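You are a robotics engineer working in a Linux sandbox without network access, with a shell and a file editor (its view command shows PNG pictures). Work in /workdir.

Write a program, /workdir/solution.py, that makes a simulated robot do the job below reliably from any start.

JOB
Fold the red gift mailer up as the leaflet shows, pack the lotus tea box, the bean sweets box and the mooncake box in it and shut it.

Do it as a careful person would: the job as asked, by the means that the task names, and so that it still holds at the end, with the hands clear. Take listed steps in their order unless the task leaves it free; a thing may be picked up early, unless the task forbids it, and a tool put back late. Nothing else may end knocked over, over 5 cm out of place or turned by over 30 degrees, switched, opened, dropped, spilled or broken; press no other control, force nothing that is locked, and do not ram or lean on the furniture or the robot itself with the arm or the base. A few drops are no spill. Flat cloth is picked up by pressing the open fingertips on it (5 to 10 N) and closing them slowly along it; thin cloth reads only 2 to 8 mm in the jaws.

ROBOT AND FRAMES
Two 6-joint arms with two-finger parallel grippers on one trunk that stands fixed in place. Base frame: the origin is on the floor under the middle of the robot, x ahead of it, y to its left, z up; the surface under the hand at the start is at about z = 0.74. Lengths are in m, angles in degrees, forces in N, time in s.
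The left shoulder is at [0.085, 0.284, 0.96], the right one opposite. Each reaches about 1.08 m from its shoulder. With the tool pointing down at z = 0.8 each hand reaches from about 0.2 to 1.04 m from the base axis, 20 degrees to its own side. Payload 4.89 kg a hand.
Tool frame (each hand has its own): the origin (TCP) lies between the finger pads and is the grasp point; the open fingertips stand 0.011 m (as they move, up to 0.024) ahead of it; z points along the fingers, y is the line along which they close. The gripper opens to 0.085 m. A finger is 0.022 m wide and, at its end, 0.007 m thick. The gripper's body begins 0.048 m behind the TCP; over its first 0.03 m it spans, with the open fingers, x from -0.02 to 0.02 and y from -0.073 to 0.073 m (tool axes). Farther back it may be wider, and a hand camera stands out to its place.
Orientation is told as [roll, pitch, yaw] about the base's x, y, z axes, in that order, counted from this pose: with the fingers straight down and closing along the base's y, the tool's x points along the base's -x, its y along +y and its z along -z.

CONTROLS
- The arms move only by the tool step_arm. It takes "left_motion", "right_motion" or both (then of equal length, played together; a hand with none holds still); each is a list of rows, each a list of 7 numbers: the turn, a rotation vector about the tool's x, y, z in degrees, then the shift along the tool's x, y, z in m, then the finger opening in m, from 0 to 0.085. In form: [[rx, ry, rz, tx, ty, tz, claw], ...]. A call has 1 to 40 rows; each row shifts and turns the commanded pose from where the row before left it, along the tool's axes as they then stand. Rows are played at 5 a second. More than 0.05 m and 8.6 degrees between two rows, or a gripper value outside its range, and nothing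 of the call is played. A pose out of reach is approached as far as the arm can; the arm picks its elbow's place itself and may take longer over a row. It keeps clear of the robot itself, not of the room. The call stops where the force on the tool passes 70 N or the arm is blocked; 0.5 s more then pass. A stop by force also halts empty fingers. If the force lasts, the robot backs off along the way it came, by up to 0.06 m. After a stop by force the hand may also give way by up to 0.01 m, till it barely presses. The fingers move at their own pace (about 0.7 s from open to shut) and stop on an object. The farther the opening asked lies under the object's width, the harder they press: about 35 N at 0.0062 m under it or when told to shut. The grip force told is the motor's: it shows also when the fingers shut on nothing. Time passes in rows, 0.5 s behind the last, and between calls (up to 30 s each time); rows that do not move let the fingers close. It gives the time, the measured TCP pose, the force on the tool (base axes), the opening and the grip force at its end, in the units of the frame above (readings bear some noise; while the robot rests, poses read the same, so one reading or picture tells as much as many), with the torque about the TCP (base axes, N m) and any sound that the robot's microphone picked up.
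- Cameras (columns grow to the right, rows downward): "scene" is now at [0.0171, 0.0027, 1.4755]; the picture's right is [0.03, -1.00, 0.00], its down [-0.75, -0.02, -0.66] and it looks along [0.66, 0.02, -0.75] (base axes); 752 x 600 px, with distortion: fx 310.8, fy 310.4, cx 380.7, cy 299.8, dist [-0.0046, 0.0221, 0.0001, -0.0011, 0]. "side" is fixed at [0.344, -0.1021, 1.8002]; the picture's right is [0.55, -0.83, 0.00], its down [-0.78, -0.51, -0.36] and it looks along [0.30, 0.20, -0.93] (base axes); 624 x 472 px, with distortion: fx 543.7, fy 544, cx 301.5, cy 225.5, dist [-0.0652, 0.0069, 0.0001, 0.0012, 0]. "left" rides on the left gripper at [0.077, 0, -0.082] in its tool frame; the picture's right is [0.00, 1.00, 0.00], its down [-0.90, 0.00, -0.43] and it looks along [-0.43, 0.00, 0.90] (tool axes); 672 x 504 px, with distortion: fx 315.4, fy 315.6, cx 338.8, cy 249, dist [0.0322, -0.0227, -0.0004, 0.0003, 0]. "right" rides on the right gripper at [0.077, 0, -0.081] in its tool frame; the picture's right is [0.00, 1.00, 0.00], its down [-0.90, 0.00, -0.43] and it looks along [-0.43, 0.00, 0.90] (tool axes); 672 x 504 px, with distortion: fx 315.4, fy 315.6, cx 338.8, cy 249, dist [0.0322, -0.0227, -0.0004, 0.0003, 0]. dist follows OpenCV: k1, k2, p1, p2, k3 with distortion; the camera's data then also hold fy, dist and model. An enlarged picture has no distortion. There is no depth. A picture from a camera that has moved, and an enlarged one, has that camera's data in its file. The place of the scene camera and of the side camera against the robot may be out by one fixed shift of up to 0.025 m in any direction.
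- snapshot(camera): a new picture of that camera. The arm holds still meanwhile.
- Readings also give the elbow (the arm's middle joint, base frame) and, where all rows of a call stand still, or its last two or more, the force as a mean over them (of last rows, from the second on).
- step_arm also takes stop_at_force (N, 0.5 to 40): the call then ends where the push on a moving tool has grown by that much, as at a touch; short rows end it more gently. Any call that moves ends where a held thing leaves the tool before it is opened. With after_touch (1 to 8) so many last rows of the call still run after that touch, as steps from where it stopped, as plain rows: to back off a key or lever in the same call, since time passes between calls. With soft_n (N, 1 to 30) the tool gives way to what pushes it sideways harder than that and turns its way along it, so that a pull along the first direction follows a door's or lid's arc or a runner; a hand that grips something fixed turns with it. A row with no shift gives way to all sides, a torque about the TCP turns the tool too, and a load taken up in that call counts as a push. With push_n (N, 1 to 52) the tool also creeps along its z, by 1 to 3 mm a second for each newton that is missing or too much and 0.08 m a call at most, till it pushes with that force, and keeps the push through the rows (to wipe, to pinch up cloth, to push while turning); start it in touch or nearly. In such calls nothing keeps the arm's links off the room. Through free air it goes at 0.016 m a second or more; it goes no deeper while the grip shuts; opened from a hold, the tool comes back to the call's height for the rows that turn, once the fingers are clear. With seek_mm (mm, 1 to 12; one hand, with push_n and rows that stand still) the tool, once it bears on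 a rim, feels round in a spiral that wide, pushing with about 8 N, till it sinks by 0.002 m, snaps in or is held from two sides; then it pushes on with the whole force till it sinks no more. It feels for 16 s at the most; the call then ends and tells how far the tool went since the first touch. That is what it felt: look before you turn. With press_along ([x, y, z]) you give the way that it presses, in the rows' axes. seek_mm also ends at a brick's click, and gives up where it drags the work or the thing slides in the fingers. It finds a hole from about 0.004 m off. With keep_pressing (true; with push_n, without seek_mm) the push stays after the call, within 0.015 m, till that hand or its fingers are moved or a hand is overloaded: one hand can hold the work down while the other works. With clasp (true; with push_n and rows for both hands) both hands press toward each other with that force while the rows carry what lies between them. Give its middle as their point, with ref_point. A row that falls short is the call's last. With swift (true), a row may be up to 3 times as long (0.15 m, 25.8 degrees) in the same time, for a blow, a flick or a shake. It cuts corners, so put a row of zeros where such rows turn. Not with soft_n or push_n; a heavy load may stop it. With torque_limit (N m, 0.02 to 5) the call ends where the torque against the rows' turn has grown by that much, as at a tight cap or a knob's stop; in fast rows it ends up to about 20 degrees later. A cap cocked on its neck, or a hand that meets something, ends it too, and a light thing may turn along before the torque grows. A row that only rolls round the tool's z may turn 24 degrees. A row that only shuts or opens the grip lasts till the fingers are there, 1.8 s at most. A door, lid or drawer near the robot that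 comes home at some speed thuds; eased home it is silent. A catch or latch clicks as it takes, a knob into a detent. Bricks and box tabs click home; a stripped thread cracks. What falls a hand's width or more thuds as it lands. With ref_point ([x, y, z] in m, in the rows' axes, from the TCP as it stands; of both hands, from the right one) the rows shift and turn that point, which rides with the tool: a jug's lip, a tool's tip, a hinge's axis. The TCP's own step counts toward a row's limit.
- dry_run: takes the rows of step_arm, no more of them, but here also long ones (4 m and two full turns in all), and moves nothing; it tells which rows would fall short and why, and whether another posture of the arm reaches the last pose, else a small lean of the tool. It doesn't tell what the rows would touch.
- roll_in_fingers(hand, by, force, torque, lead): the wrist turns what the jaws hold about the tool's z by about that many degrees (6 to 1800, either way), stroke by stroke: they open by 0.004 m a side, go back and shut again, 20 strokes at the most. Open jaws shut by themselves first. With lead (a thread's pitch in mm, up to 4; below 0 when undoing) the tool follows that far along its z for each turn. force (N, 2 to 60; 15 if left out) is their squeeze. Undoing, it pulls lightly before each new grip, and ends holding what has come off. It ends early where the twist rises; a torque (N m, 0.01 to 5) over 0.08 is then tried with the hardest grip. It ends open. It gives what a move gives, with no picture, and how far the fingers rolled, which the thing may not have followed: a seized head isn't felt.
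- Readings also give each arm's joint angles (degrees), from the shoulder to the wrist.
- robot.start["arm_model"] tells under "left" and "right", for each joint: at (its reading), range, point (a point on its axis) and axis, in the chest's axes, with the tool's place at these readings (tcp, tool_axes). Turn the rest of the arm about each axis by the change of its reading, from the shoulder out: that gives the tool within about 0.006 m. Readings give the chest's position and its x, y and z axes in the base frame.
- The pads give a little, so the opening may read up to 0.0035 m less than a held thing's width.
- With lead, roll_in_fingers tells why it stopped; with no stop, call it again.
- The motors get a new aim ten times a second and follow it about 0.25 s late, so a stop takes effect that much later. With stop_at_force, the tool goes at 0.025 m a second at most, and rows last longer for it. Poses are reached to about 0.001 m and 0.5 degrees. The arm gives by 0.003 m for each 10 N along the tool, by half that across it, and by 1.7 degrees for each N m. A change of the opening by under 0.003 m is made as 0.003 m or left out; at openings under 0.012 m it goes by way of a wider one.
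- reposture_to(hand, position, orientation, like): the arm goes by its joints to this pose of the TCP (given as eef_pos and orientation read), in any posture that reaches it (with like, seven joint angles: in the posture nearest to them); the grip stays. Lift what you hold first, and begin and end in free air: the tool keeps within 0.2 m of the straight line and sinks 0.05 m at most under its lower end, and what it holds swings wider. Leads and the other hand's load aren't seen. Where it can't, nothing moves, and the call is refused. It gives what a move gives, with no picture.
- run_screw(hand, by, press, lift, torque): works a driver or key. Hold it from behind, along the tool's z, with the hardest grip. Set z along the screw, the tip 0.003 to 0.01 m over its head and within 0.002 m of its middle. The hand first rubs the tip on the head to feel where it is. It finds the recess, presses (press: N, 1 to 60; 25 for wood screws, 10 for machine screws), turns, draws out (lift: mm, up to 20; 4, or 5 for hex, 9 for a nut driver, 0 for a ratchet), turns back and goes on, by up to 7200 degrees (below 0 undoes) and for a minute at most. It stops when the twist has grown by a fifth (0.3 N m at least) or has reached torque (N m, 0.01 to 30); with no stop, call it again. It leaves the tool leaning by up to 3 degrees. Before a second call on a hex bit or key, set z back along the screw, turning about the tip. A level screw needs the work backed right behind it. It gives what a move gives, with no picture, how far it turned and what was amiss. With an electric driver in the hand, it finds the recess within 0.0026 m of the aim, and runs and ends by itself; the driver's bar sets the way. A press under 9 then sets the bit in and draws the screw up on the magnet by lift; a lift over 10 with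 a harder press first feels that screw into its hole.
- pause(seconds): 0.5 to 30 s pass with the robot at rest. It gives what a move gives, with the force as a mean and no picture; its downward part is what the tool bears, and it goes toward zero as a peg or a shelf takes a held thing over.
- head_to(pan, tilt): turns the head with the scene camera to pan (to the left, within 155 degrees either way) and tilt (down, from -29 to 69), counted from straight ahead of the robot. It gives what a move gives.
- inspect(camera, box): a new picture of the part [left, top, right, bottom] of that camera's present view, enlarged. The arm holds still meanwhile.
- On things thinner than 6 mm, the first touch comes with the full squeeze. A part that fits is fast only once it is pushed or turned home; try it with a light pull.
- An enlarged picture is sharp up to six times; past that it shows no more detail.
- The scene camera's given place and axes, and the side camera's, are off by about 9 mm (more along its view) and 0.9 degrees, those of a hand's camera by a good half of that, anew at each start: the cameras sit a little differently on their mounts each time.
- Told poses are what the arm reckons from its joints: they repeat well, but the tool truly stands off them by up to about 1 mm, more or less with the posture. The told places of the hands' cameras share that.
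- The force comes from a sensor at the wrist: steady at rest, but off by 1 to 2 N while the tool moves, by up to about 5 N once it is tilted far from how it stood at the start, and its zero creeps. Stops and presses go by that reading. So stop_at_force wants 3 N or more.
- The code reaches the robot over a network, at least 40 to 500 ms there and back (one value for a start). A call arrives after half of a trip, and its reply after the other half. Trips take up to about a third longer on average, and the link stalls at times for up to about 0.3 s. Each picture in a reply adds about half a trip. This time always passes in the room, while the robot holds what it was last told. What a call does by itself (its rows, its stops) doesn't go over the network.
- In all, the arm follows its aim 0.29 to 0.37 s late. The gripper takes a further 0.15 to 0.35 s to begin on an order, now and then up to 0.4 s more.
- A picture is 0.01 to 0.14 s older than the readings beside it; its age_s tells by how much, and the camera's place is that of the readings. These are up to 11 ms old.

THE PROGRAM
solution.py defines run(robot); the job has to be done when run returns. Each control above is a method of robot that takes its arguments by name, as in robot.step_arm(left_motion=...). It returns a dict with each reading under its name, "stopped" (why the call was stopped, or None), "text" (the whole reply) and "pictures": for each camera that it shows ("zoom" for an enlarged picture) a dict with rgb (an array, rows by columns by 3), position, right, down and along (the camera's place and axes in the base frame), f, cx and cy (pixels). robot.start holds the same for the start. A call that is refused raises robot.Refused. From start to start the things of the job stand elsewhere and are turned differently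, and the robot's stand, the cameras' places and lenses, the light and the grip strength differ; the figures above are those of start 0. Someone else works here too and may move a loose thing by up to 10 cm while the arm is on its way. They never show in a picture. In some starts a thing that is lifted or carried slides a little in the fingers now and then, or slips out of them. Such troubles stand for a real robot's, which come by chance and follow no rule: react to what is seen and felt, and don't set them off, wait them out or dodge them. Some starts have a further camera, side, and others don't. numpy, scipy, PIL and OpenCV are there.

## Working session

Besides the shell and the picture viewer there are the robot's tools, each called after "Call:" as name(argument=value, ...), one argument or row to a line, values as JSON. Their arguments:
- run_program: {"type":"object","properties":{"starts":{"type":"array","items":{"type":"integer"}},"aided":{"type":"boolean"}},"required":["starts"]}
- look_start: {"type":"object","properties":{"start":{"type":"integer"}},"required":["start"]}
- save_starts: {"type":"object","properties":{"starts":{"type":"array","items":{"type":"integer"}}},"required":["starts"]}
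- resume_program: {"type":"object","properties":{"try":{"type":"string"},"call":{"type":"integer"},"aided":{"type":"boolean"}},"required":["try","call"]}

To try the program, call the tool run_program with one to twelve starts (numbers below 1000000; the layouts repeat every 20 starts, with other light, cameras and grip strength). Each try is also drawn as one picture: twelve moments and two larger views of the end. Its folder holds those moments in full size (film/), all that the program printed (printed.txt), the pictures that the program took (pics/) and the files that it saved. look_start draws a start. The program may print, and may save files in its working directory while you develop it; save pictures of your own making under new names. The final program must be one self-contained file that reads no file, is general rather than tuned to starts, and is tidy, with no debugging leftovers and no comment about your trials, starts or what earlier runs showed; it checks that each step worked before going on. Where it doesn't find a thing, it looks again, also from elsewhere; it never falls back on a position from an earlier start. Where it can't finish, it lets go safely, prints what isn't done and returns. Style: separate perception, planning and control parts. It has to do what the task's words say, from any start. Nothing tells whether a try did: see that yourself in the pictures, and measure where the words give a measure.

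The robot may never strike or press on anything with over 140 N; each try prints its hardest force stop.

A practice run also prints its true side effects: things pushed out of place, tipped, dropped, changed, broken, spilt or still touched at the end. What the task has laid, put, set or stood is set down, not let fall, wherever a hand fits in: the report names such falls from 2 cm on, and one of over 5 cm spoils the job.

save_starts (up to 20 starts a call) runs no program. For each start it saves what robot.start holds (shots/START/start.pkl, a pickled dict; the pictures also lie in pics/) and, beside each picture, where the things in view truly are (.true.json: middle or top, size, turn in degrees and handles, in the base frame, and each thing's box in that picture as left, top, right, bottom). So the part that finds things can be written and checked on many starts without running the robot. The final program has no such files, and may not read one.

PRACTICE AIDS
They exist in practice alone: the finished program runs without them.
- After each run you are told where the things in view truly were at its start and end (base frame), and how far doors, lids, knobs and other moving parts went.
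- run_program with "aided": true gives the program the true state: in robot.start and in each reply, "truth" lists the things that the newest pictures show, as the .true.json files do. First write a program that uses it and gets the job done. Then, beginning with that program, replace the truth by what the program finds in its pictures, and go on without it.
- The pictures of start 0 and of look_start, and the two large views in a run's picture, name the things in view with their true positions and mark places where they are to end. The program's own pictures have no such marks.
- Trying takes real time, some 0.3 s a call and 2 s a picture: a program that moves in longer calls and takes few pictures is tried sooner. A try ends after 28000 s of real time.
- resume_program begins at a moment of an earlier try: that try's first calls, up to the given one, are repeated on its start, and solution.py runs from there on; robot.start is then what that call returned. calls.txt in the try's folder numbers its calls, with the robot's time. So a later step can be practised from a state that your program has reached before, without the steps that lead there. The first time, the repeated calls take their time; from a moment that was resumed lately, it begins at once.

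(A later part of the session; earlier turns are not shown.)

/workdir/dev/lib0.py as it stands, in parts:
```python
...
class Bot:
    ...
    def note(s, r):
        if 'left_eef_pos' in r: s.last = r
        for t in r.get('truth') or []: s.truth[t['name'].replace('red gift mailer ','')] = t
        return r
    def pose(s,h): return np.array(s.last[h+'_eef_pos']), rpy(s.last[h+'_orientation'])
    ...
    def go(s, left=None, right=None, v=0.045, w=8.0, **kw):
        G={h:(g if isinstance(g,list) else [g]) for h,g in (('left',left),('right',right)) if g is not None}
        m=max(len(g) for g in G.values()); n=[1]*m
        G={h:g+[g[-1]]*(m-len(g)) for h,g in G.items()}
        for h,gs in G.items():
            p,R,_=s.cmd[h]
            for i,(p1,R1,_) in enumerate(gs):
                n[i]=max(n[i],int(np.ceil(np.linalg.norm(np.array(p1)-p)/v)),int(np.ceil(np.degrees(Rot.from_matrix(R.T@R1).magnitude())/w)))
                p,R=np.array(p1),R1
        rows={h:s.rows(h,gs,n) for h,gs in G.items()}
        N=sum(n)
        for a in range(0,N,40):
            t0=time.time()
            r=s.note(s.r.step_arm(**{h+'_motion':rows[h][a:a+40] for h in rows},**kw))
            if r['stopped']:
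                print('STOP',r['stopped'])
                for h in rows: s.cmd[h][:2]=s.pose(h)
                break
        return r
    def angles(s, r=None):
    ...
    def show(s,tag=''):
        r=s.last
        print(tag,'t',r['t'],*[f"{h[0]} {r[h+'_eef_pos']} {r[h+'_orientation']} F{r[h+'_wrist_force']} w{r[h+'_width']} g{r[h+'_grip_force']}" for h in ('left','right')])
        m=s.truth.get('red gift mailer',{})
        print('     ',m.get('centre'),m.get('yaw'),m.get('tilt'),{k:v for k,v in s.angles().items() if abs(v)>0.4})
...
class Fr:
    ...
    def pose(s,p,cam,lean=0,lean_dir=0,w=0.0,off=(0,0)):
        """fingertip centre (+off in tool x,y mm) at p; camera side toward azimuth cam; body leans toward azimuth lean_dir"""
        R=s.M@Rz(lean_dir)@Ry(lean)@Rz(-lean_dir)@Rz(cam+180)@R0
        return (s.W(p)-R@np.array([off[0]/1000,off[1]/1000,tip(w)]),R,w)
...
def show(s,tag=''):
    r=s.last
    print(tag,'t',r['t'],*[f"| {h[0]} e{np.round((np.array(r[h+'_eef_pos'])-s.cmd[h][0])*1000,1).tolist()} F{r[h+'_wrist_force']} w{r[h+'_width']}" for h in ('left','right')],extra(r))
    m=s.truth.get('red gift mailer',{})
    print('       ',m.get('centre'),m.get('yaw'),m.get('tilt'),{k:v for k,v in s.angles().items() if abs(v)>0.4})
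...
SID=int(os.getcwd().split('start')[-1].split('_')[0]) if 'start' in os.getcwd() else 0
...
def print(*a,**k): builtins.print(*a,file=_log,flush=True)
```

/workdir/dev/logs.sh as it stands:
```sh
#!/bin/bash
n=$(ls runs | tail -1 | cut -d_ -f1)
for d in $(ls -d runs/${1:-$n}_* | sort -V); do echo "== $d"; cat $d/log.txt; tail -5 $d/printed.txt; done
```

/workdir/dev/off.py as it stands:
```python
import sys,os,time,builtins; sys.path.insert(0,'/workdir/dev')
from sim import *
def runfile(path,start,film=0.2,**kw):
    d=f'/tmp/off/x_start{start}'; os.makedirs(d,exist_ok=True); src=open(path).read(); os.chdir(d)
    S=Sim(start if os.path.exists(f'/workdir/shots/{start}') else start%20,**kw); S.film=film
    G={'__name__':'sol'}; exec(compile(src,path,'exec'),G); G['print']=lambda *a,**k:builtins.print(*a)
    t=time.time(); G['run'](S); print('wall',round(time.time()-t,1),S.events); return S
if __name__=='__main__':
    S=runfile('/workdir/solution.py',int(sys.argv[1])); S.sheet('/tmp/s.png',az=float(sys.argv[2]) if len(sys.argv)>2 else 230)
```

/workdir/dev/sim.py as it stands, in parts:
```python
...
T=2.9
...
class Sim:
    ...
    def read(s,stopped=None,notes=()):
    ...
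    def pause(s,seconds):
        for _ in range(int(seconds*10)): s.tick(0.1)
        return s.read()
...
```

```bash
cd /workdir; dev/logs.sh | cut -c1-280
```

```text
== runs/010_start3
press t4.6/14 | l [-150.0, 400.1, 199.8] F[0.3, -0.5, 0.3] | r [0.7, 0.0, 2.8] F[-0.5, -0.6, 7.3]  [0.0, 0.0, 1.0] 11.0 0 {}
slid t7.4/29 | l [-150.0, 400.1, 199.8] F[-0.0, -0.7, 0.4] | r [-119.1, 118.1, 2.6] F[2.0, -3.0, 9.1]  [-70.0, 71.0, 1.0] 7.0 0 {}
STOP stopped in row 4 (right hand): the held thing left the tool; the commanded pose is now the measured one
slid t9.5/40 | l [-149.9, 400.1, 199.7] F[-0.3, -0.9, -0.3] | r [-160.4, 156.9, 2.9] F[0.4, -0.4, 2.8] ['stopped in row 4 (right hand): the held thing left the tool; the commanded pose is now the measured one'] [-99.0, 98.0, 2.0] 5.0 0 {}
slid t11.1/46 | l [-150.0, 400.1, 199.8] F[-0.2, -0.8, 0.0] | r [-194.6, 189.2, 2.2] F[2.5, -2.3, 8.1]  [-123.0, 118.0, 2.0] 4.0 0 {'lbe': -4.6}
STOP stopped in row 1 (right hand): the held thing left the tool; the commanded pose is now the measured one
up t12.4/51 | l [-60.3, 277.0, 199.8] F[-0.3, -0.9, 0.5] | r [-80.0, 63.6, 29.7] F[0.1, 0.1, 0.3] ['stopped in row 1 (right hand): the held thing left the tool; the commanded pose is now the measured one'] [0.0, 0.0, 2.0] 4.0 0 {'lbe': -1.3}
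near t16.2/62 | l [-257.9, 0.2, -13.5] F[-1.8, -0.2, -1.2] | r [30.0, -0.2, 10.1] F[-0.3, -0.2, -0.5]  [0.0, 0.0, 2.0] 4.0 0 {}
press t18.0/70 | l [-223.1, -0.3, -13.1] F[-2.2, -0.1, -1.5] | r [29.9, 0.4, 6.0] F[-3.7, -0.7, 10.5]  [0.0, 0.0, 1.0] 4.0 0 {'low': 1.3, 'lbe': -1.3}
a0 t20.0/79 | l [-217.0, -0.3, -7.7] F[-1.9, -0.1, -1.7] | r [29.9, 0.4, 6.0] F[-4.0, -0.7, 10.7]  [0.0, 0.0, 1.0] 4.0 0 {'liw': 1.7, 'lwt': 2.0, 'low': 4.5, 'lbe': -1.3}
a10 t21.4/85 | l [-215.5, -0.3, 12.2] F[-1.3, -0.0, -2.8] | r [29.9, 0.4, 6.0] F[-3.5, -0.9, 10.6]  [0.0, 0.0, 1.0] 4.0 0 {'liw': 4.2, 'lwt': 4.9, 'low': 9.8, 'lbe': -1.3}
a20 t22.9/91 | l [-209.6, -0.0, 31.9] F[-2.0, 0.9, -2.3] | r [29.9, 0.4, 6.0] F[-3.8, -1.1, 10.6]  [0.0, 0.0, 1.0] 4.0 0 {'liw': 6.8, 'lwt': 7.7, 'low': 16.0, 'lbe': -1.3}
a30 t24.4/97 | l [-201.2, -0.4, 50.0] F[-2.4, 0.2, -2.1] | r [30.0, 0.4, 6.0] F[-3.4, -1.0, 10.7]  [0.0, 0.0, 1.0] 4.0 0 {'liw': 7.3, 'lwt': 8.3, 'low': 24.0, 'lbe': -1.3}
a45 t26.0/103 | l [-183.2, -0.3, 73.9] F[-2.0, -0.1, -2.7] | r [30.0, 0.4, 6.0] F[-3.3, -0.9, 10.7]  [0.0, 0.0, 1.0] 4.0 0 {'liw': 7.5, 'lwt': 8.4, 'low': 38.2, 'lbe': -1.3}
a60 t27.6/109 | l [-158.8, -0.5, 92.6] F[-3.0, -0.1, -1.6] | r [30.0, 0.5, 6.0] F[-3.5, -0.8, 10.5]  [0.0, 0.0, 1.0] 4.0 0 {'liw': 7.2, 'lwt': 8.1, 'low': 53.7, 'lbe': -1.3}
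a75 t29.2/116 | l [-131.7, -0.1, 103.9] F[-3.3, -0.1, -1.9] | r [30.0, 0.5, 6.0] F[-3.1, -0.9, 10.6]  [0.0, 0.0, 1.0] 4.0 0 {'liw': 6.6, 'lwt': 7.4, 'low': 69.0, 'lbe': -1.3}
rel t31.5/124 | l [-214.5, -0.3, 12.8] F[-1.9, 0.1, -1.0] | r [30.1, 0.5, 6.0] F[-3.3, -0.5, 10.5]  [0.0, 0.0, 1.0] 4.0 0 {'liw': 1.3, 'lwt': 1.3, 'low': 31.1, 'lbe': -1.3}
pause t34.3/133 | l [-214.6, -0.4, 12.8] F[-1.9, 0.4, -1.0] | r [30.1, 0.5, 6.0] F[-2.9, -0.6, 10.3]  [0.0, 0.0, 1.0] 4.0 0 {'liw': 1.3, 'lwt': 1.3, 'low': 31.1, 'lbe': -1.3}
== runs/010_start12
press t4.2/10 | l [-230.4, -130.8, 200.2] F[-0.6, 0.2, -0.4] | r [0.1, 0.1, 2.1] F[0.5, -1.7, 7.3]  [0.0, 0.0, 1.0] -73.0 0 {}
slid t6.3/22 | l [-230.4, -130.7, 200.2] F[-0.7, 0.2, -0.6] | r [-107.0, -41.5, 2.1] F[3.1, 0.2, 9.2]  [-69.0, -31.0, 1.0] -76.0 0 {}
slid t7.8/30 | l [-230.4, -130.7, 200.2] F[-1.0, 0.3, -0.4] | r [-146.3, -52.5, 2.0] F[2.4, -0.3, 7.7]  [-96.0, -39.0, 1.0] -77.0 0 {}
slid t8.9/35 | l [-230.4, -130.7, 200.2] F[-0.8, 0.1, -0.5] | r [-152.7, -54.4, 2.0] F[3.0, 0.2, 7.6] ['right hand out of reach, approached as far as the arm can: row 1 (row 1: the arm would meet the other arm; short by 0.007 m and 0.0 degrees)'] [-101.0, -41.0, 1.0] -77.0 0 {}
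slid t10.1/39 | l [-230.4, -130.7, 200.2] F[-0.8, 0.2, -0.4] | r [-152.6, -54.4, 1.9] F[3.0, 0.2, 7.2] ['right hand out of reach, approached as far as the arm can: row 1 (row 1: the arm would meet the other arm; short by 0.008 m and 0.0 degrees)'] [-101.0, -41.0, 1.0] -77.0 0 {}
slid t11.2/43 | l [-230.4, -130.7, 200.2] F[-0.7, 0.2, -0.4] | r [-152.6, -54.4, 1.9] F[3.1, 0.2, 7.4] ['right hand out of reach, approached as far as the arm can: row 1 (row 1: the arm would meet the other arm; short by 0.008 m and 0.0 degrees)'] [-101.0, -41.0, 1.0] -77.0 0 {}
up t12.3/47 | l [-123.3, -98.1, 200.2] F[-0.7, 0.2, -0.6] | r [-51.1, -16.6, 1.9] F[2.7, 0.7, 7.1] ['right hand out of reach, approached as far as the arm can: row 1 (row 1: the arm would meet the other arm; short by 0.031 m and 0.0 degrees)'] [0.0, 0.0, 1.0] -77.0 0 {}
near t14.8/61 | l [-123.4, -98.3, 200.4] F[-0.9, 0.2, -0.4] | r [-38.3, -6.0, 2.3] F[-0.3, -7.6, 18.8]  [7.0, 10.0, 1.0] -77.0 0 {}
fold10 t16.4/68 | l [-124.3, -85.2, 207.8] F[-0.3, -0.4, -0.5] | r [-38.3, -6.0, 2.2] F[-0.2, -7.5, 19.0]  [7.0, 10.0, 1.0] -77.0 0 {}
rel-7 t17.9/74 | l [-123.3, -96.1, 196.9] F[-0.7, 0.6, -0.4] | r [-38.4, -5.9, 2.2] F[-0.3, -7.3, 18.8]  [7.0, 10.0, 1.0] -77.0 0 {}
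fold30 t19.8/83 | l [-125.1, -68.7, 216.4] F[-0.9, 0.1, -0.9] | r [-38.4, -5.9, 2.3] F[-0.3, -7.2, 18.6]  [7.0, 10.0, 1.0] -77.0 0 {}
rel-7 t21.8/91 | l [-123.0, -96.1, 197.4] F[-0.4, 0.5, -0.3] | r [-38.4, -5.9, 2.3] F[-0.2, -7.2, 18.7]  [7.0, 10.0, 1.0] -77.0 0 {}
fold60 t24.6/103 | l [-126.7, -42.1, 217.4] F[-0.2, -0.1, -0.6] | r [-38.4, -5.8, 2.2] F[-0.4, -7.2, 18.8]  [7.0, 10.0, 1.0] -77.0 0 {}
rel10 t26.9/116 | l [-123.7, -84.9, 208.4] F[-0.3, 0.6, -0.1] | r [-38.4, -5.8, 2.2] F[-0.3, -6.7, 18.4]  [7.0, 10.0, 1.0] -77.0 0 {}
fold90 t30.1/128 | l [-128.0, -23.9, 208.9] F[-0.6, -0.1, -0.1] | r [-38.4, -5.7, 2.2] F[-0.1, -6.6, 18.5] ['left hand out of reach, approached as far as the arm can: row 11 (row 11: the arm would meet the other arm; short by 0.007 m and 0.0 degrees)'] [7.0, 10.0, 1.0] -77.0 0 {}
rel30 t32.6/142 | l [-124.8, -73.4, 220.3] F[-0.3, 0.4, -0.5] | r [-38.4, -5.7, 2.2] F[-0.0, -6.4, 18.3]  [7.0, 10.0, 1.0] -77.0 0 {}
fold120 t35.3/155 | l [-128.5, -22.6, 208.7] F[-0.4, 0.1, 0.2] | r [-38.3, -5.6, 2.2] F[-0.5, -6.1, 18.4] ['left hand out of reach, approached as far as the arm can: row 9 (row 9: the arm would meet the other arm; short by 0.007 m and 0.0 degrees)'] [7.0, 10.0, 1.0] -77.0 0 {}
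rel55 t38.2/169 | l [-125.6, -65.9, 245.1] F[-0.2, 0.1, -0.3] | r [-38.3, -5.6, 2.2] F[-0.3, -6.4, 18.5]  [7.0, 10.0, 1.0] -77.0 0 {}
fold145 t41.1/181 | l [-128.6, -23.1, 208.1] F[-0.4, -0.2, 0.1] | r [-38.3, -5.6, 2.2] F[-0.4, -6.0, 18.4] ['left hand out of reach, approached as far as the arm can: row 10 (row 10: the arm would meet the other arm; short by 0.007 m and 0.0 degrees)'] [7.0, 10.0, 1.0] -77.0 0 {}
rel70 t44.9/201 | l [-126.2, -53.5, 263.7] F[0.1, 0.5, -0.2] | r [-38.3, -5.5, 2.2] F[-0.4, -5.9, 18.4]  [8.0, 11.0, 1.0] -77.0 0 {}
pause t51.7/229 | l [-126.2, -53.5, 263.7] F[-0.3, 0.5, -0.1] | r [-38.3, -5.4, 2.2] F[-0.5, -5.7, 18.3]  [8.0, 11.0, 1.0] -77.0 0 {}
== runs/010_start32
press t4.5/11 | l [-230.1, -130.2, 200.8] F[-0.2, 0.3, 0.3] | r [0.2, 0.3, 2.7] F[0.4, -2.8, 8.7]  [0.0, 0.0, 1.0] -73.0 0 {}
slid t8.4/33 | l [-230.1, -130.1, 200.8] F[-0.1, 0.2, 0.3] | r [-107.3, -41.0, 2.5] F[2.6, 0.4, 9.5]  [-79.0, -36.0, 1.0] -75.0 0 {}
slid t10.2/44 | l [-230.1, -130.1, 200.8] F[-0.2, 0.4, 0.1] | r [-136.8, -47.1, 2.5] F[2.4, 1.8, 6.8]  [-101.0, -40.0, 2.0] -76.0 0 {}
slid t11.4/49 | l [-230.1, -130.1, 200.8] F[-0.3, 0.4, -0.3] | r [-143.3, -49.6, 2.4] F[2.2, 0.8, 7.6]  [-106.0, -43.0, 1.0] -76.0 0 {}
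up t12.5/53 | l [-119.1, -93.5, 200.7] F[-0.4, 0.1, 0.0] | r [-37.3, -9.9, 18.5] F[0.4, -0.3, -0.4] ['right hand out of reach, approached as far as the arm can: row 1 (row 1: the arm would meet the other arm; short by 0.01 m and 0.0 degrees)'] [0.0, 0.0, 2.0] -76.0 0 {}
near t15.0/59 | l [-110.6, -96.6, 192.6] F[-0.1, 0.2, 0.3] | r [-28.8, 0.6, 13.9] F[0.4, -0.3, -0.1]  [0.0, 0.0, 2.0] -76.0 0 {}
fold20 t16.8/63 | l [-112.4, -76.7, 205.4] F[-0.2, -0.3, -0.4] | r [-28.8, 0.6, 14.0] F[0.2, -0.1, 0.2]  [0.0, 0.0, 2.0] -76.0 0 {}
fold45 t18.5/66 | l [-113.7, -54.5, 212.9] F[0.6, -0.4, -0.1] | r [-28.9, 0.6, 14.0] F[0.6, -0.1, 0.1]  [0.0, 0.0, 2.0] -76.0 0 {}
fold70 t20.3/71 | l [-114.4, -36.0, 210.5] F[0.5, -0.3, -0.2] | r [-28.9, 0.5, 14.0] F[0.2, -0.3, 0.2] ['left hand out of reach, approached as far as the arm can: row 4 (row 4: the arm would meet the other arm; short by 0.004 m and 0.0 degrees)'] [0.0, 0.0, 2.0] -76.0 0 {}
fold95 t21.4/74 | l [-114.3, -36.1, 210.4] F[0.4, -0.1, -0.2] | r [-28.9, 0.5, 14.0] F[0.1, -0.2, -0.1] ['left hand out of reach, approached as far as the arm can: row 1 (row 1: the arm would meet the other arm; short by 0.006 m and 0.0 degrees)'] [0.0, 0.0, 2.0] -76.0 0 {}
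fold120 t22.6/76 | l [-114.3, -36.1, 210.4] F[0.3, 0.0, 0.3] | r [-28.9, 0.5, 14.0] F[0.4, -0.4, 0.1] ['left hand out of reach, approached as far as the arm can: row 1 (row 1: the arm would meet the other arm; short by 0.006 m and 0.0 degrees)'] [0.0, 0.0, 2.0] -76.0 0 {}
hold t29.3/88 | l [-114.3, -36.1, 210.4] F[0.2, -0.3, 0.1] | r [-28.9, 0.5, 14.0] F[0.2, -0.4, 0.1]  [0.0, 0.0, 2.0] -76.0 0 {}
rel110 t30.7/92 | l [-114.1, -39.3, 218.9] F[0.4, 0.2, -0.2] | r [-28.9, 0.5, 14.0] F[0.2, -0.3, 0.0]  [0.0, 0.0, 2.0] -76.0 0 {}
rel100 t32.0/95 | l [-113.6, -44.3, 226.1] F[0.2, 0.5, -0.8] | r [-28.9, 0.5, 14.0] F[0.1, -0.2, 0.1]  [0.0, 0.0, 2.0] -76.0 0 {}
rel90 t33.4/97 | l [-113.3, -51.1, 232.4] F[0.2, 0.6, 0.0] | r [-28.9, 0.5, 14.0] F[0.3, -0.1, 0.3]  [0.0, 0.0, 2.0] -76.0 0 {}
rel80 t34.7/100 | l [-113.1, -58.1, 238.2] F[0.1, 0.3, 0.0] | r [-28.9, 0.5, 14.0] F[0.1, -0.4, 0.3]  [0.0, 0.0, 2.0] -76.0 0 {}
rel50 t36.5/105 | l [-112.2, -83.9, 245.3] F[0.2, 0.5, -0.1] | r [-28.9, 0.5, 14.0] F[0.2, -0.6, 0.2]  [0.0, 0.0, 2.0] -76.0 0 {}
pause t41.2/113 | l [-112.0, -83.9, 245.3] F[-0.1, 0.4, 0.0] | r [-28.9, 0.5, 14.0] F[-0.1, -0.4, 0.3]  [0.0, 0.0, 2.0] -76.0 0 {}
fold120 t44.0/119 | l [-114.5, -36.1, 210.7] F[0.6, -0.1, 0.5] | r [-28.9, 0.5, 14.0] F[0.1, -0.3, 0.4]  [0.0, 0.0, 2.0] -76.0 0 {}
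rel50 t46.7/124 | l [-112.1, -84.0, 245.4] F[0.1, 0.4, -0.1] | r [-28.9, 0.5, 14.0] F[0.2, -0.5, 0.4]  [0.0, 0.0, 2.0] -76.0 0 {}
== runs/010_start52
press t3.9/12 | l [-229.7, -130.0, 199.9] F[-0.2, -0.8, -0.1] | r [0.1, -0.2, 2.4] F[0.3, -2.3, 9.1]  [0.0, 0.0, 1.0] -73.0 0 {}
slid t7.8/38 | l [-229.6, -129.9, 199.8] F[0.0, -0.9, 0.0] | r [-107.6, -40.8, 2.6] F[3.5, 1.0, 7.9]  [-88.0, -32.0, 1.0] -76.0 0 {}
slid t9.3/47 | l [-229.6, -130.0, 199.8] F[-0.1, -0.6, -0.1] | r [-127.8, -51.2, 2.5] F[3.3, 0.9, 7.8]  [-104.0, -39.0, 1.0] -77.0 0 {}
slid t10.4/52 | l [-229.6, -129.9, 199.8] F[-0.0, -0.7, 0.1] | r [-131.3, -53.7, 2.4] F[3.1, 1.6, 7.1]  [-107.0, -42.0, 1.0] -77.0 0 {}
up t11.5/55 | l [-116.4, -96.4, 199.7] F[-0.3, -0.8, 0.3] | r [-24.2, -16.0, 29.7] F[-0.1, 0.2, -0.2]  [0.0, 0.0, 2.0] -77.0 0 {}
near t15.5/66 | l [24.4, -123.9, -13.7] F[-3.3, -13.2, 0.7] | r [15.0, 36.1, 7.8] F[0.7, -1.8, 7.2]  [0.0, 0.0, 1.0] -77.0 0 {}
fold20 t17.2/73 | l [24.9, -114.1, 9.7] F[-2.2, -3.2, -2.0] | r [14.9, 37.2, 8.9] F[1.2, -0.9, 11.6]  [-1.0, 1.0, 8.0] -77.0 7 {'bw': 7.1, 'fw': 5.2, 'row': 1.2, 'low': 1.2}
fold45 t18.9/78 | l [25.1, -103.4, 29.0] F[-0.6, -3.8, -1.9] | r [15.0, 38.0, 10.0] F[0.8, -0.4, 13.7]  [-0.0, 3.0, 15.0] -77.0 14 {'fw': 8.6, 'bw': 13.9, 'row': 1.5, 'low': 1.5}
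fold70 t20.6/86 | l [25.3, -84.1, 42.9] F[-1.2, -3.9, -1.8] | r [15.0, 38.9, 11.4] F[0.9, 0.8, 16.2]  [-1.0, 5.0, 23.0] -77.0 22 {'fw': 9.8, 'bw': 21.6, 'row': 1.7, 'low': 1.6}
fold95 t22.3/95 | l [26.0, -67.9, 48.6] F[-1.2, -19.8, 4.6] | r [15.0, 43.0, 11.6] F[0.2, 12.8, 11.0]  [-1.0, 10.0, 21.0] -77.0 20 {'fw': 25.1, 'bw': 20.1, 'row': 3.5, 'low': 3.3}
fold120 t24.6/107 | l [26.0, -45.6, 39.8] F[0.7, -16.6, -0.9] | r [14.1, 42.8, 13.5] F[-1.3, 10.9, 15.3]  [-1.0, 34.0, 16.0] -76.0 15 {'fw': 30.9, 'bw': 15.2, 'row': 2.9, 'low': 2.9}
hold t31.5/139 | l [25.1, -42.6, 39.2] F[-0.8, -9.7, -1.8] | r [14.8, 40.5, 10.5] F[0.2, 5.8, 10.5]  [-2.0, 37.0, 16.0] -76.0 15 {'fw': 30.6, 'bw': 15.1, 'row': 2.8, 'low': 2.8}
rel110 t32.8/146 | l [25.3, -48.4, 42.5] F[-1.9, -0.9, -3.9] | r [14.6, 39.8, 9.9] F[0.7, 4.1, 10.7]  [-2.0, 36.0, 16.0] -76.0 15 {'fw': 29.6, 'bw': 14.8, 'row': 2.8, 'low': 2.7}
rel100 t34.2/151 | l [24.9, -57.3, 45.4] F[-2.1, -2.8, -2.7] | r [14.8, 39.2, 9.3] F[0.5, 3.9, 9.0]  [-2.0, 36.0, 15.0] -76.0 13 {'fw': 29.3, 'bw': 13.4, 'row': 2.6, 'low': 2.6}
rel90 t35.4/157 | l [25.1, -66.5, 45.8] F[-1.6, -1.6, -2.7] | r [14.8, 38.7, 8.5] F[0.8, 3.5, 8.1]  [-2.0, 35.0, 13.0] -76.0 12 {'fw': 28.0, 'bw': 11.7, 'row': 2.3, 'low': 2.3}
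rel80 t36.7/162 | l [25.1, -75.3, 45.2] F[-1.6, -1.2, -2.0] | r [14.7, 38.4, 7.7] F[0.5, 3.0, 6.6]  [-2.0, 35.0, 11.0] -76.0 10 {'fw': 25.8, 'bw': 10.2, 'row': 2.0, 'low': 2.0}
rel50 t38.4/169 | l [25.0, -99.3, 32.5] F[-1.1, -0.7, -0.9] | r [14.9, 36.8, 5.6] F[0.3, 0.7, 4.2]  [-3.0, 33.0, 1.0] -76.0 0 {'fw': 13.8, 'bw': 5.1, 'row': 0.7, 'low': 0.6}
pause t43.2/183 | l [25.1, -99.2, 32.8] F[-1.1, -0.9, -0.9] | r [14.9, 36.8, 5.7] F[0.1, 0.4, 4.4]  [-3.0, 33.0, 1.0] -76.0 0 {'fw': 13.8, 'bw': 5.1, 'row': 0.7, 'low': 0.6}
fold120 t45.9/194 | l [24.9, -39.4, 40.3] F[-1.6, -0.6, -0.8] | r [14.9, 36.8, 5.8] F[0.2, 0.1, 4.6]  [-3.0, 33.0, 1.0] -76.0 0 {'fw': 13.8, 'bw': 5.1, 'row': 0.7, 'low': 0.6}
rel50 t48.6/204 | l [25.4, -99.6, 33.3] F[-1.6, -0.1, -0.5] | r [14.9, 36.8, 5.8] F[0.5, 0.2, 4.2]  [-3.0, 33.0, 1.0] -76.0 0 {'fw': 13.8, 'bw': 5.1, 'row': 0.7, 'low': 0.6}
```

```bash
cd /workdir; python3 - <<'E'
s=open('dev/lib0.py').read()
s=s.replace("""            if r['stopped']:
                print('STOP',r['stopped'])
                for h in rows: s.cmd[h][:2]=s.pose(h)
                break
""","""            if r['stopped'] or 'out of reach' in r['text']:
                for h in rows: s.cmd[h][:2]=s.pose(h)
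                if 'held thing left' in (r['stopped'] or ''): return s.go(**{h:g[-1] for h,g in G.items()},v=v,w=w,**kw)
                print('STOP',r['stopped'])
                break
""")
open('dev/lib0.py','w').write(s)
E
cat > dev/e7.py <<'E'
def run(robot):
    b=Bot(robot); V={3:0,23:1,12:2,32:3}[SID]
    m=b.truth['red gift mailer']; y0=m['yaw']; b.F=F=Fr(m['centre'],y0)
    def now():
        m=b.truth['red gift mailer']; return Fr(m['centre'],m['yaw'])
    E=0.525 if V<2 else 0.52
    G=Fr((E+0.11,-0.02),y0) if V<2 else Fr((E+0.058,-0.03),y0)
    D=lambda F,p,z:F.pose((p[0],p[1],z),-135 if V<2 else -90)
    b.go(right=[D(F,(0,0),100),D(F,(0,0),8)]); b.go(right=D(F,(0,0),-2),v=0.005); b.show('press')
    p=np.zeros(3)
    for k in range(4):
        e=F.M.T@(G.c-now().c)*1000
        if np.linalg.norm(e)<6: break
        p=p+e*1.15; b.go(right=D(F,p,-2),v=0.012); b.show('slid')
    b.go(right=D(F,p,30)); b.F=F=now(); b.show('up')
    if V>=2:
        H=lambda y,z:F.pose((45,y,z),-90,35,50,off=(0,0))
        def face(a,r=52,lean=45):
            a=np.radians(a); return F.pose((-35,-56.6-r*np.cos(a)-1.5*np.sin(a),1.5+r*np.sin(a)-1.5*np.cos(a)),-90,lean,-90,off=(-11,0))
        Q=lambda y,z:F.pose((-35,y,z),-90,45,-90,off=(-11,0))
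        b.go(right=[H(-25,30),H(-25,12)]); b.go(right=H(-25,0),v=0.005)
        b.go(left=[F.pose((-250,-145,100),-90,45,-90),Q(-145,60),Q(-145,-6),Q(-112,-6)]); b.show('near')
        def go(a0,a1,tag):
            n=int(abs(a1-a0)/8)+1; b.go(left=[face(a) for a in np.linspace(a0,a1,n+1)[1:]]); b.show(f'{tag}{a1}')
        a=-7
        for up,dn in ((45,5),(90,30)) if V==2 else ((90,30),):
            go(a,up,'fold'); go(up,dn,'rel'); a=dn
        b.go(right=[H(-25,20),H(35,20),H(35,10),H(35,0)],v=0.02)
        for up,dn in ((115,40),(135,50),(150,60)) if V==2 else ((115,40),(115,40)):
            go(a,up,'fold')
            if V==3: b.note(robot.pause(seconds=8)); b.show('hold')
            go(up,dn,'rel'); a=dn
        b.note(robot.pause(seconds=6)); b.show('pause')
    else:
        H=lambda z:F.pose((50,-30,z),180,25,-40,w=0.0)
        P=lambda x,z:F.pose((x,15,z),180,45,180,off=(-11,0))
        b.go(right=[H(30),H(12)]); b.go(right=H(-2),v=0.005)
        b.go(left=[F.pose((-270,200,120),180,45,180),P(-250,30),P(-250,-6),P(-215,-6)]); b.show('near')
        def arc(a,r=115): return P(-93.3-r*np.cos(np.radians(a)),r*np.sin(np.radians(a)))
        def go(a0,a1,tag):
            n=int(abs(a1-a0)/10)+1; b.go(left=[arc(a) for a in np.linspace(a0,a1,n+1)[1:]]); b.show(f'{tag}{a1}')
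        a=0
        for up,dn in ((50,5),(95,25),(125,35),(145,45),(160,50)) if V==0 else ((125,35),(125,35),(125,35)):
            go(a,up,'fold')
            if V==1 and a==0: b.note(robot.pause(seconds=8)); b.show('hold')
            go(up,dn,'rel'); a=dn
        b.note(robot.pause(seconds=6)); b.show('pause')
E
cat dev/lib0.py dev/e7.py > solution.py; for s in 3 12; do echo == $s; python3 dev/off.py $s | cut -c1-250; done
```

```text
== 3
press t4.1/0 | l [-126.5, 345.9, 275.3] F[0.1, 0.2, 0.0] | r [-0.1, -0.1, 2.9] F[0.2, -0.0, 17.0]  [0.0, 0.0, 1.0] 11.0 0.0 {}
slid t7.9/1 | l [-126.5, 345.9, 275.3] F[-0.1, -0.1, 0.0] | r [-131.1, 111.4, 2.9] F[4.3, -3.8, 17.5]  [-119.0, 100.0, 1.0] 9.2 0.0 {}
up t8.8/1 | l [-15.4, 245.5, 275.3] F[-0.1, 0.0, 0.1] | r [-14.1, 12.1, 30.2] F[0.2, -0.2, 0.2]  [0.0, 0.0, 2.0] 9.2 0.0 {}
near t16.1/1 | l [-223.2, 14.4, -13.0] F[-0.4, 0.1, -0.1] | r [49.9, -30.2, 7.9] F[0.5, -0.8, 32.2] ["TOUCH {'left_fol/left inner wall': 0.2}"] [0.0, -0.0, 2.0] 9.3 0.0 {'low': 1.1, 'lwt': 0.7, 'liw': 0.7}
fold50 t18.1/2 | l [-175.9, 14.9, 80.8] F[-0.3, -0.2, 0.2] | r [49.9, -30.2, 7.9] F[0.1, -1.2, 34.6] ["TOUCH {'left_fol/left inner wall': 0.5}"] [0.0, -1.0, 2.0] 9.4 0.0 {'low': 48.0, 'lwt': 2.4, 'liw': 2.1}
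rel5 t19.8/2 | l [-215.6, 15.3, 2.6] F[-0.1, -0.1, -0.2] | r [49.9, -30.1, 7.9] F[0.1, -0.8, 34.0] ["TOUCH {'left_fol/left inner wall': 0.1}"] [0.0, -1.0, 2.0] 9.4 0.0 {'low': 42.6}
fold95 t22.5/2 | l [-90.8, 14.5, 107.6] F[-0.4, 0.1, 0.2] | r [49.9, -30.1, 7.9] F[0.2, -0.8, 34.3] ["TOUCH {'left_fol/left inner wall': 0.3}"] [0.0, -1.0, 2.0] 9.5 0.0 {'low': 93.9, 'lwt': 2.3, 'liw': 2.0}
rel25 t24.9/2 | l [-205.4, 14.6, 40.7] F[-0.2, 0.1, 0.1] | r [49.9, -30.1, 7.9] F[0.3, -0.9, 33.5]  [0.0, -1.0, 2.0] 9.5 0.0 {'low': 89.0}
fold125 t27.8/2 | l [-35.7, 14.7, 87.2] F[-0.7, 0.5, 1.2] | r [49.9, -30.1, 7.9] F[0.4, -0.6, 33.7]  [0.0, -1.0, 2.0] 9.6 0.0 {'low': 109.9, 'lwt': 35.9, 'liw': 4.2}
rel35 t30.6/3 | l [-195.2, 14.5, 58.9] F[0.1, 0.1, 0.2] | r [49.9, -30.1, 7.9] F[0.4, -0.5, 33.4]  [0.0, -1.0, 2.0] 9.6 0.0 {'low': 106.0, 'lwt': 32.0}
fold145 t33.7/3 | l [-7.4, 14.8, 58.4] F[-0.1, 0.5, 0.6] | r [49.9, -30.1, 7.9] F[0.2, -0.6, 33.3]  [0.0, -1.0, 2.0] 9.7 0.0 {'low': 108.4, 'lwt': 79.2, 'liw': 4.8}
rel45 t36.7/3 | l [-182.3, 15.1, 73.8] F[0.2, 0.2, 0.2] | r [49.9, -30.1, 7.9] F[0.0, -0.4, 33.7]  [0.0, -2.0, 2.0] 9.8 0.0 {'low': 106.0, 'lwt': 74.7, 'liw': 0.5}
fold160 t39.9/4 | l [7.2, 14.9, 32.0] F[0.5, 0.0, 0.2] | r [49.9, -30.1, 7.9] F[0.3, -0.7, 33.5] ["TOUCH {'left_fol/left inner wall': 0.7}"] [0.0, -2.0, 2.0] 9.8 0.0 {'low': 106.9, 'lwt': 93.1, 'liw': 4.9}
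rel50 t43.0/4 | l [-175.2, 14.8, 80.4] F[-0.1, 0.0, -0.2] | r [49.9, -30.1, 7.9] F[0.4, -0.9, 34.0] ["TOUCH {'left_fol/left inner wall': 0.8}"] [0.0, -2.0, 2.0] 9.9 0.0 {'low': 106.0, 'lwt': 88.4, 'liw': 0.6}
pause t49.0/4 | l [-175.2, 14.8, 80.4] F[-0.4, 0.2, 0.0] | r [49.9, -30.1, 7.9] F[0.3, -0.8, 33.8]  [0.0, -3.0, 2.0] 10.1 0.0 {'low': 106.0, 'lwt': 88.5, 'liw': 0.6}
wall 4.3 []
== 12
press t4.1/0 | l [-337.9, -4.6, 245.2] F[-0.2, 0.2, 0.0] | r [0.2, -0.2, 2.9] F[0.1, 0.1, 17.5]  [0.0, 0.0, 1.0] -73.0 0.0 {}
slid t6.9/1 | l [-337.9, -4.6, 245.2] F[0.1, -0.1, 0.0] | r [-92.5, -66.1, 2.9] F[4.7, 3.0, 17.8]  [-85.0, -61.0, 1.0] -74.5 0.0 {}
up t7.8/1 | l [-253.7, 50.0, 245.2] F[-0.0, -0.1, 0.1] | r [-8.2, -6.1, 30.1] F[0.2, 0.1, 0.2]  [0.0, 0.0, 2.0] -74.5 0.0 {}
near t14.7/1 | l [-34.8, -120.3, -13.4] F[-0.1, -1.3, -0.4] | r [45.3, -25.2, 9.8] F[1.4, 0.3, 33.9] ["TOUCH {'left_fol/front wall': 0.7}"] [0.0, 0.0, 2.0] -74.5 0.0 {'fw': 1.6}
fold45 t16.9/2 | l [-35.3, -103.1, 29.4] F[0.2, -1.2, -0.1] | r [45.3, -25.2, 9.8] F[1.5, -0.1, 34.2] ["TOUCH {'left_fol/front wall': 2.8}"] [0.0, 0.0, 2.0] -74.5 0.0 {'fw': 44.6}
rel5 t18.8/2 | l [-35.7, -116.1, -3.3] F[0.1, -0.1, -0.2] | r [45.3, -25.2, 9.8] F[1.3, -0.1, 33.9] ["TOUCH {'left_fol/front wall': 0.9}"] [1.0, 0.0, 2.0] -74.5 0.0 {'fw': 39.6}
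fold90 t21.7/2 | l [-34.7, -65.9, 46.3] F[0.0, -1.4, 0.8] | r [45.3, -25.2, 9.8] F[1.4, 0.0, 34.1] ["TOUCH {'left_fol/front wall': 0.7}"] [1.0, 0.0, 2.0] -74.6 0.0 {'fw': 89.7}
rel30 t24.1/2 | l [-34.9, -110.1, 17.9] F[-0.1, -0.2, 0.1] | r [45.3, -25.2, 9.8] F[1.4, 0.0, 33.5]  [1.0, 0.0, 2.0] -74.6 0.0 {'fw': 84.9}
fold115 t29.2/3 | l [-34.8, -43.8, 42.2] F[-0.0, -1.2, 2.5] | r [45.5, 34.8, 9.8] F[3.1, 0.6, 41.2]  [1.0, 0.0, 2.0] -74.6 0.0 {'fw': 114.0}
rel40 t31.9/3 | l [-35.2, -105.5, 25.7] F[-0.1, -0.2, -0.1] | r [45.5, 34.8, 9.8] F[1.3, 0.3, 33.6]  [2.0, 1.0, 2.0] -74.6 0.0 {'fw': 109.2}
fold135 t35.1/3 | l [-35.7, -29.5, 33.9] F[-1.6, -4.3, 7.9] | r [45.4, 35.1, 9.8] F[0.5, 1.0, 32.5]  [2.0, 1.0, 2.0] -74.9 0.0 {'fw': 131.3, 'rfe': -6.7, 'lfe': -6.6}
rel50 t38.1/4 | l [-35.2, -98.7, 32.6] F[0.1, -0.0, -0.3] | r [45.4, 35.0, 9.7] F[1.7, 1.0, 34.8]  [2.0, 1.0, 1.0] -75.0 0.0 {'fw': 124.3, 'rfe': -2.3, 'lfe': -2.3}
fold150 t41.4/4 | l [-35.2, -20.5, 23.1] F[-0.9, -1.7, 6.1] | r [45.4, 35.2, 9.8] F[1.0, 1.5, 33.1]  [2.0, 2.0, 2.0] -75.5 0.0 {'fw': 154.4, 'rfe': -89.9, 'lfe': -89.9}
rel60 t44.6/4 | l [-35.5, -92.3, 37.8] F[-0.0, -0.1, 0.3] | r [45.4, 35.0, 9.7] F[1.9, 0.9, 37.1]  [2.0, 2.0, 1.0] -75.5 0.0 {'fw': 148.0, 'rfe': -86.5, 'lfe': -86.5}
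pause t50.6/5 | l [-35.5, -92.3, 37.8] F[-0.0, 0.2, 0.2] | r [45.5, 35.0, 9.8] F[1.0, 0.7, 32.6]  [3.0, 3.0, 2.0] -75.4 0.0 {'fw': 148.0, 'rfe': -86.5, 'lfe': -86.5}
wall 4.7 []
```

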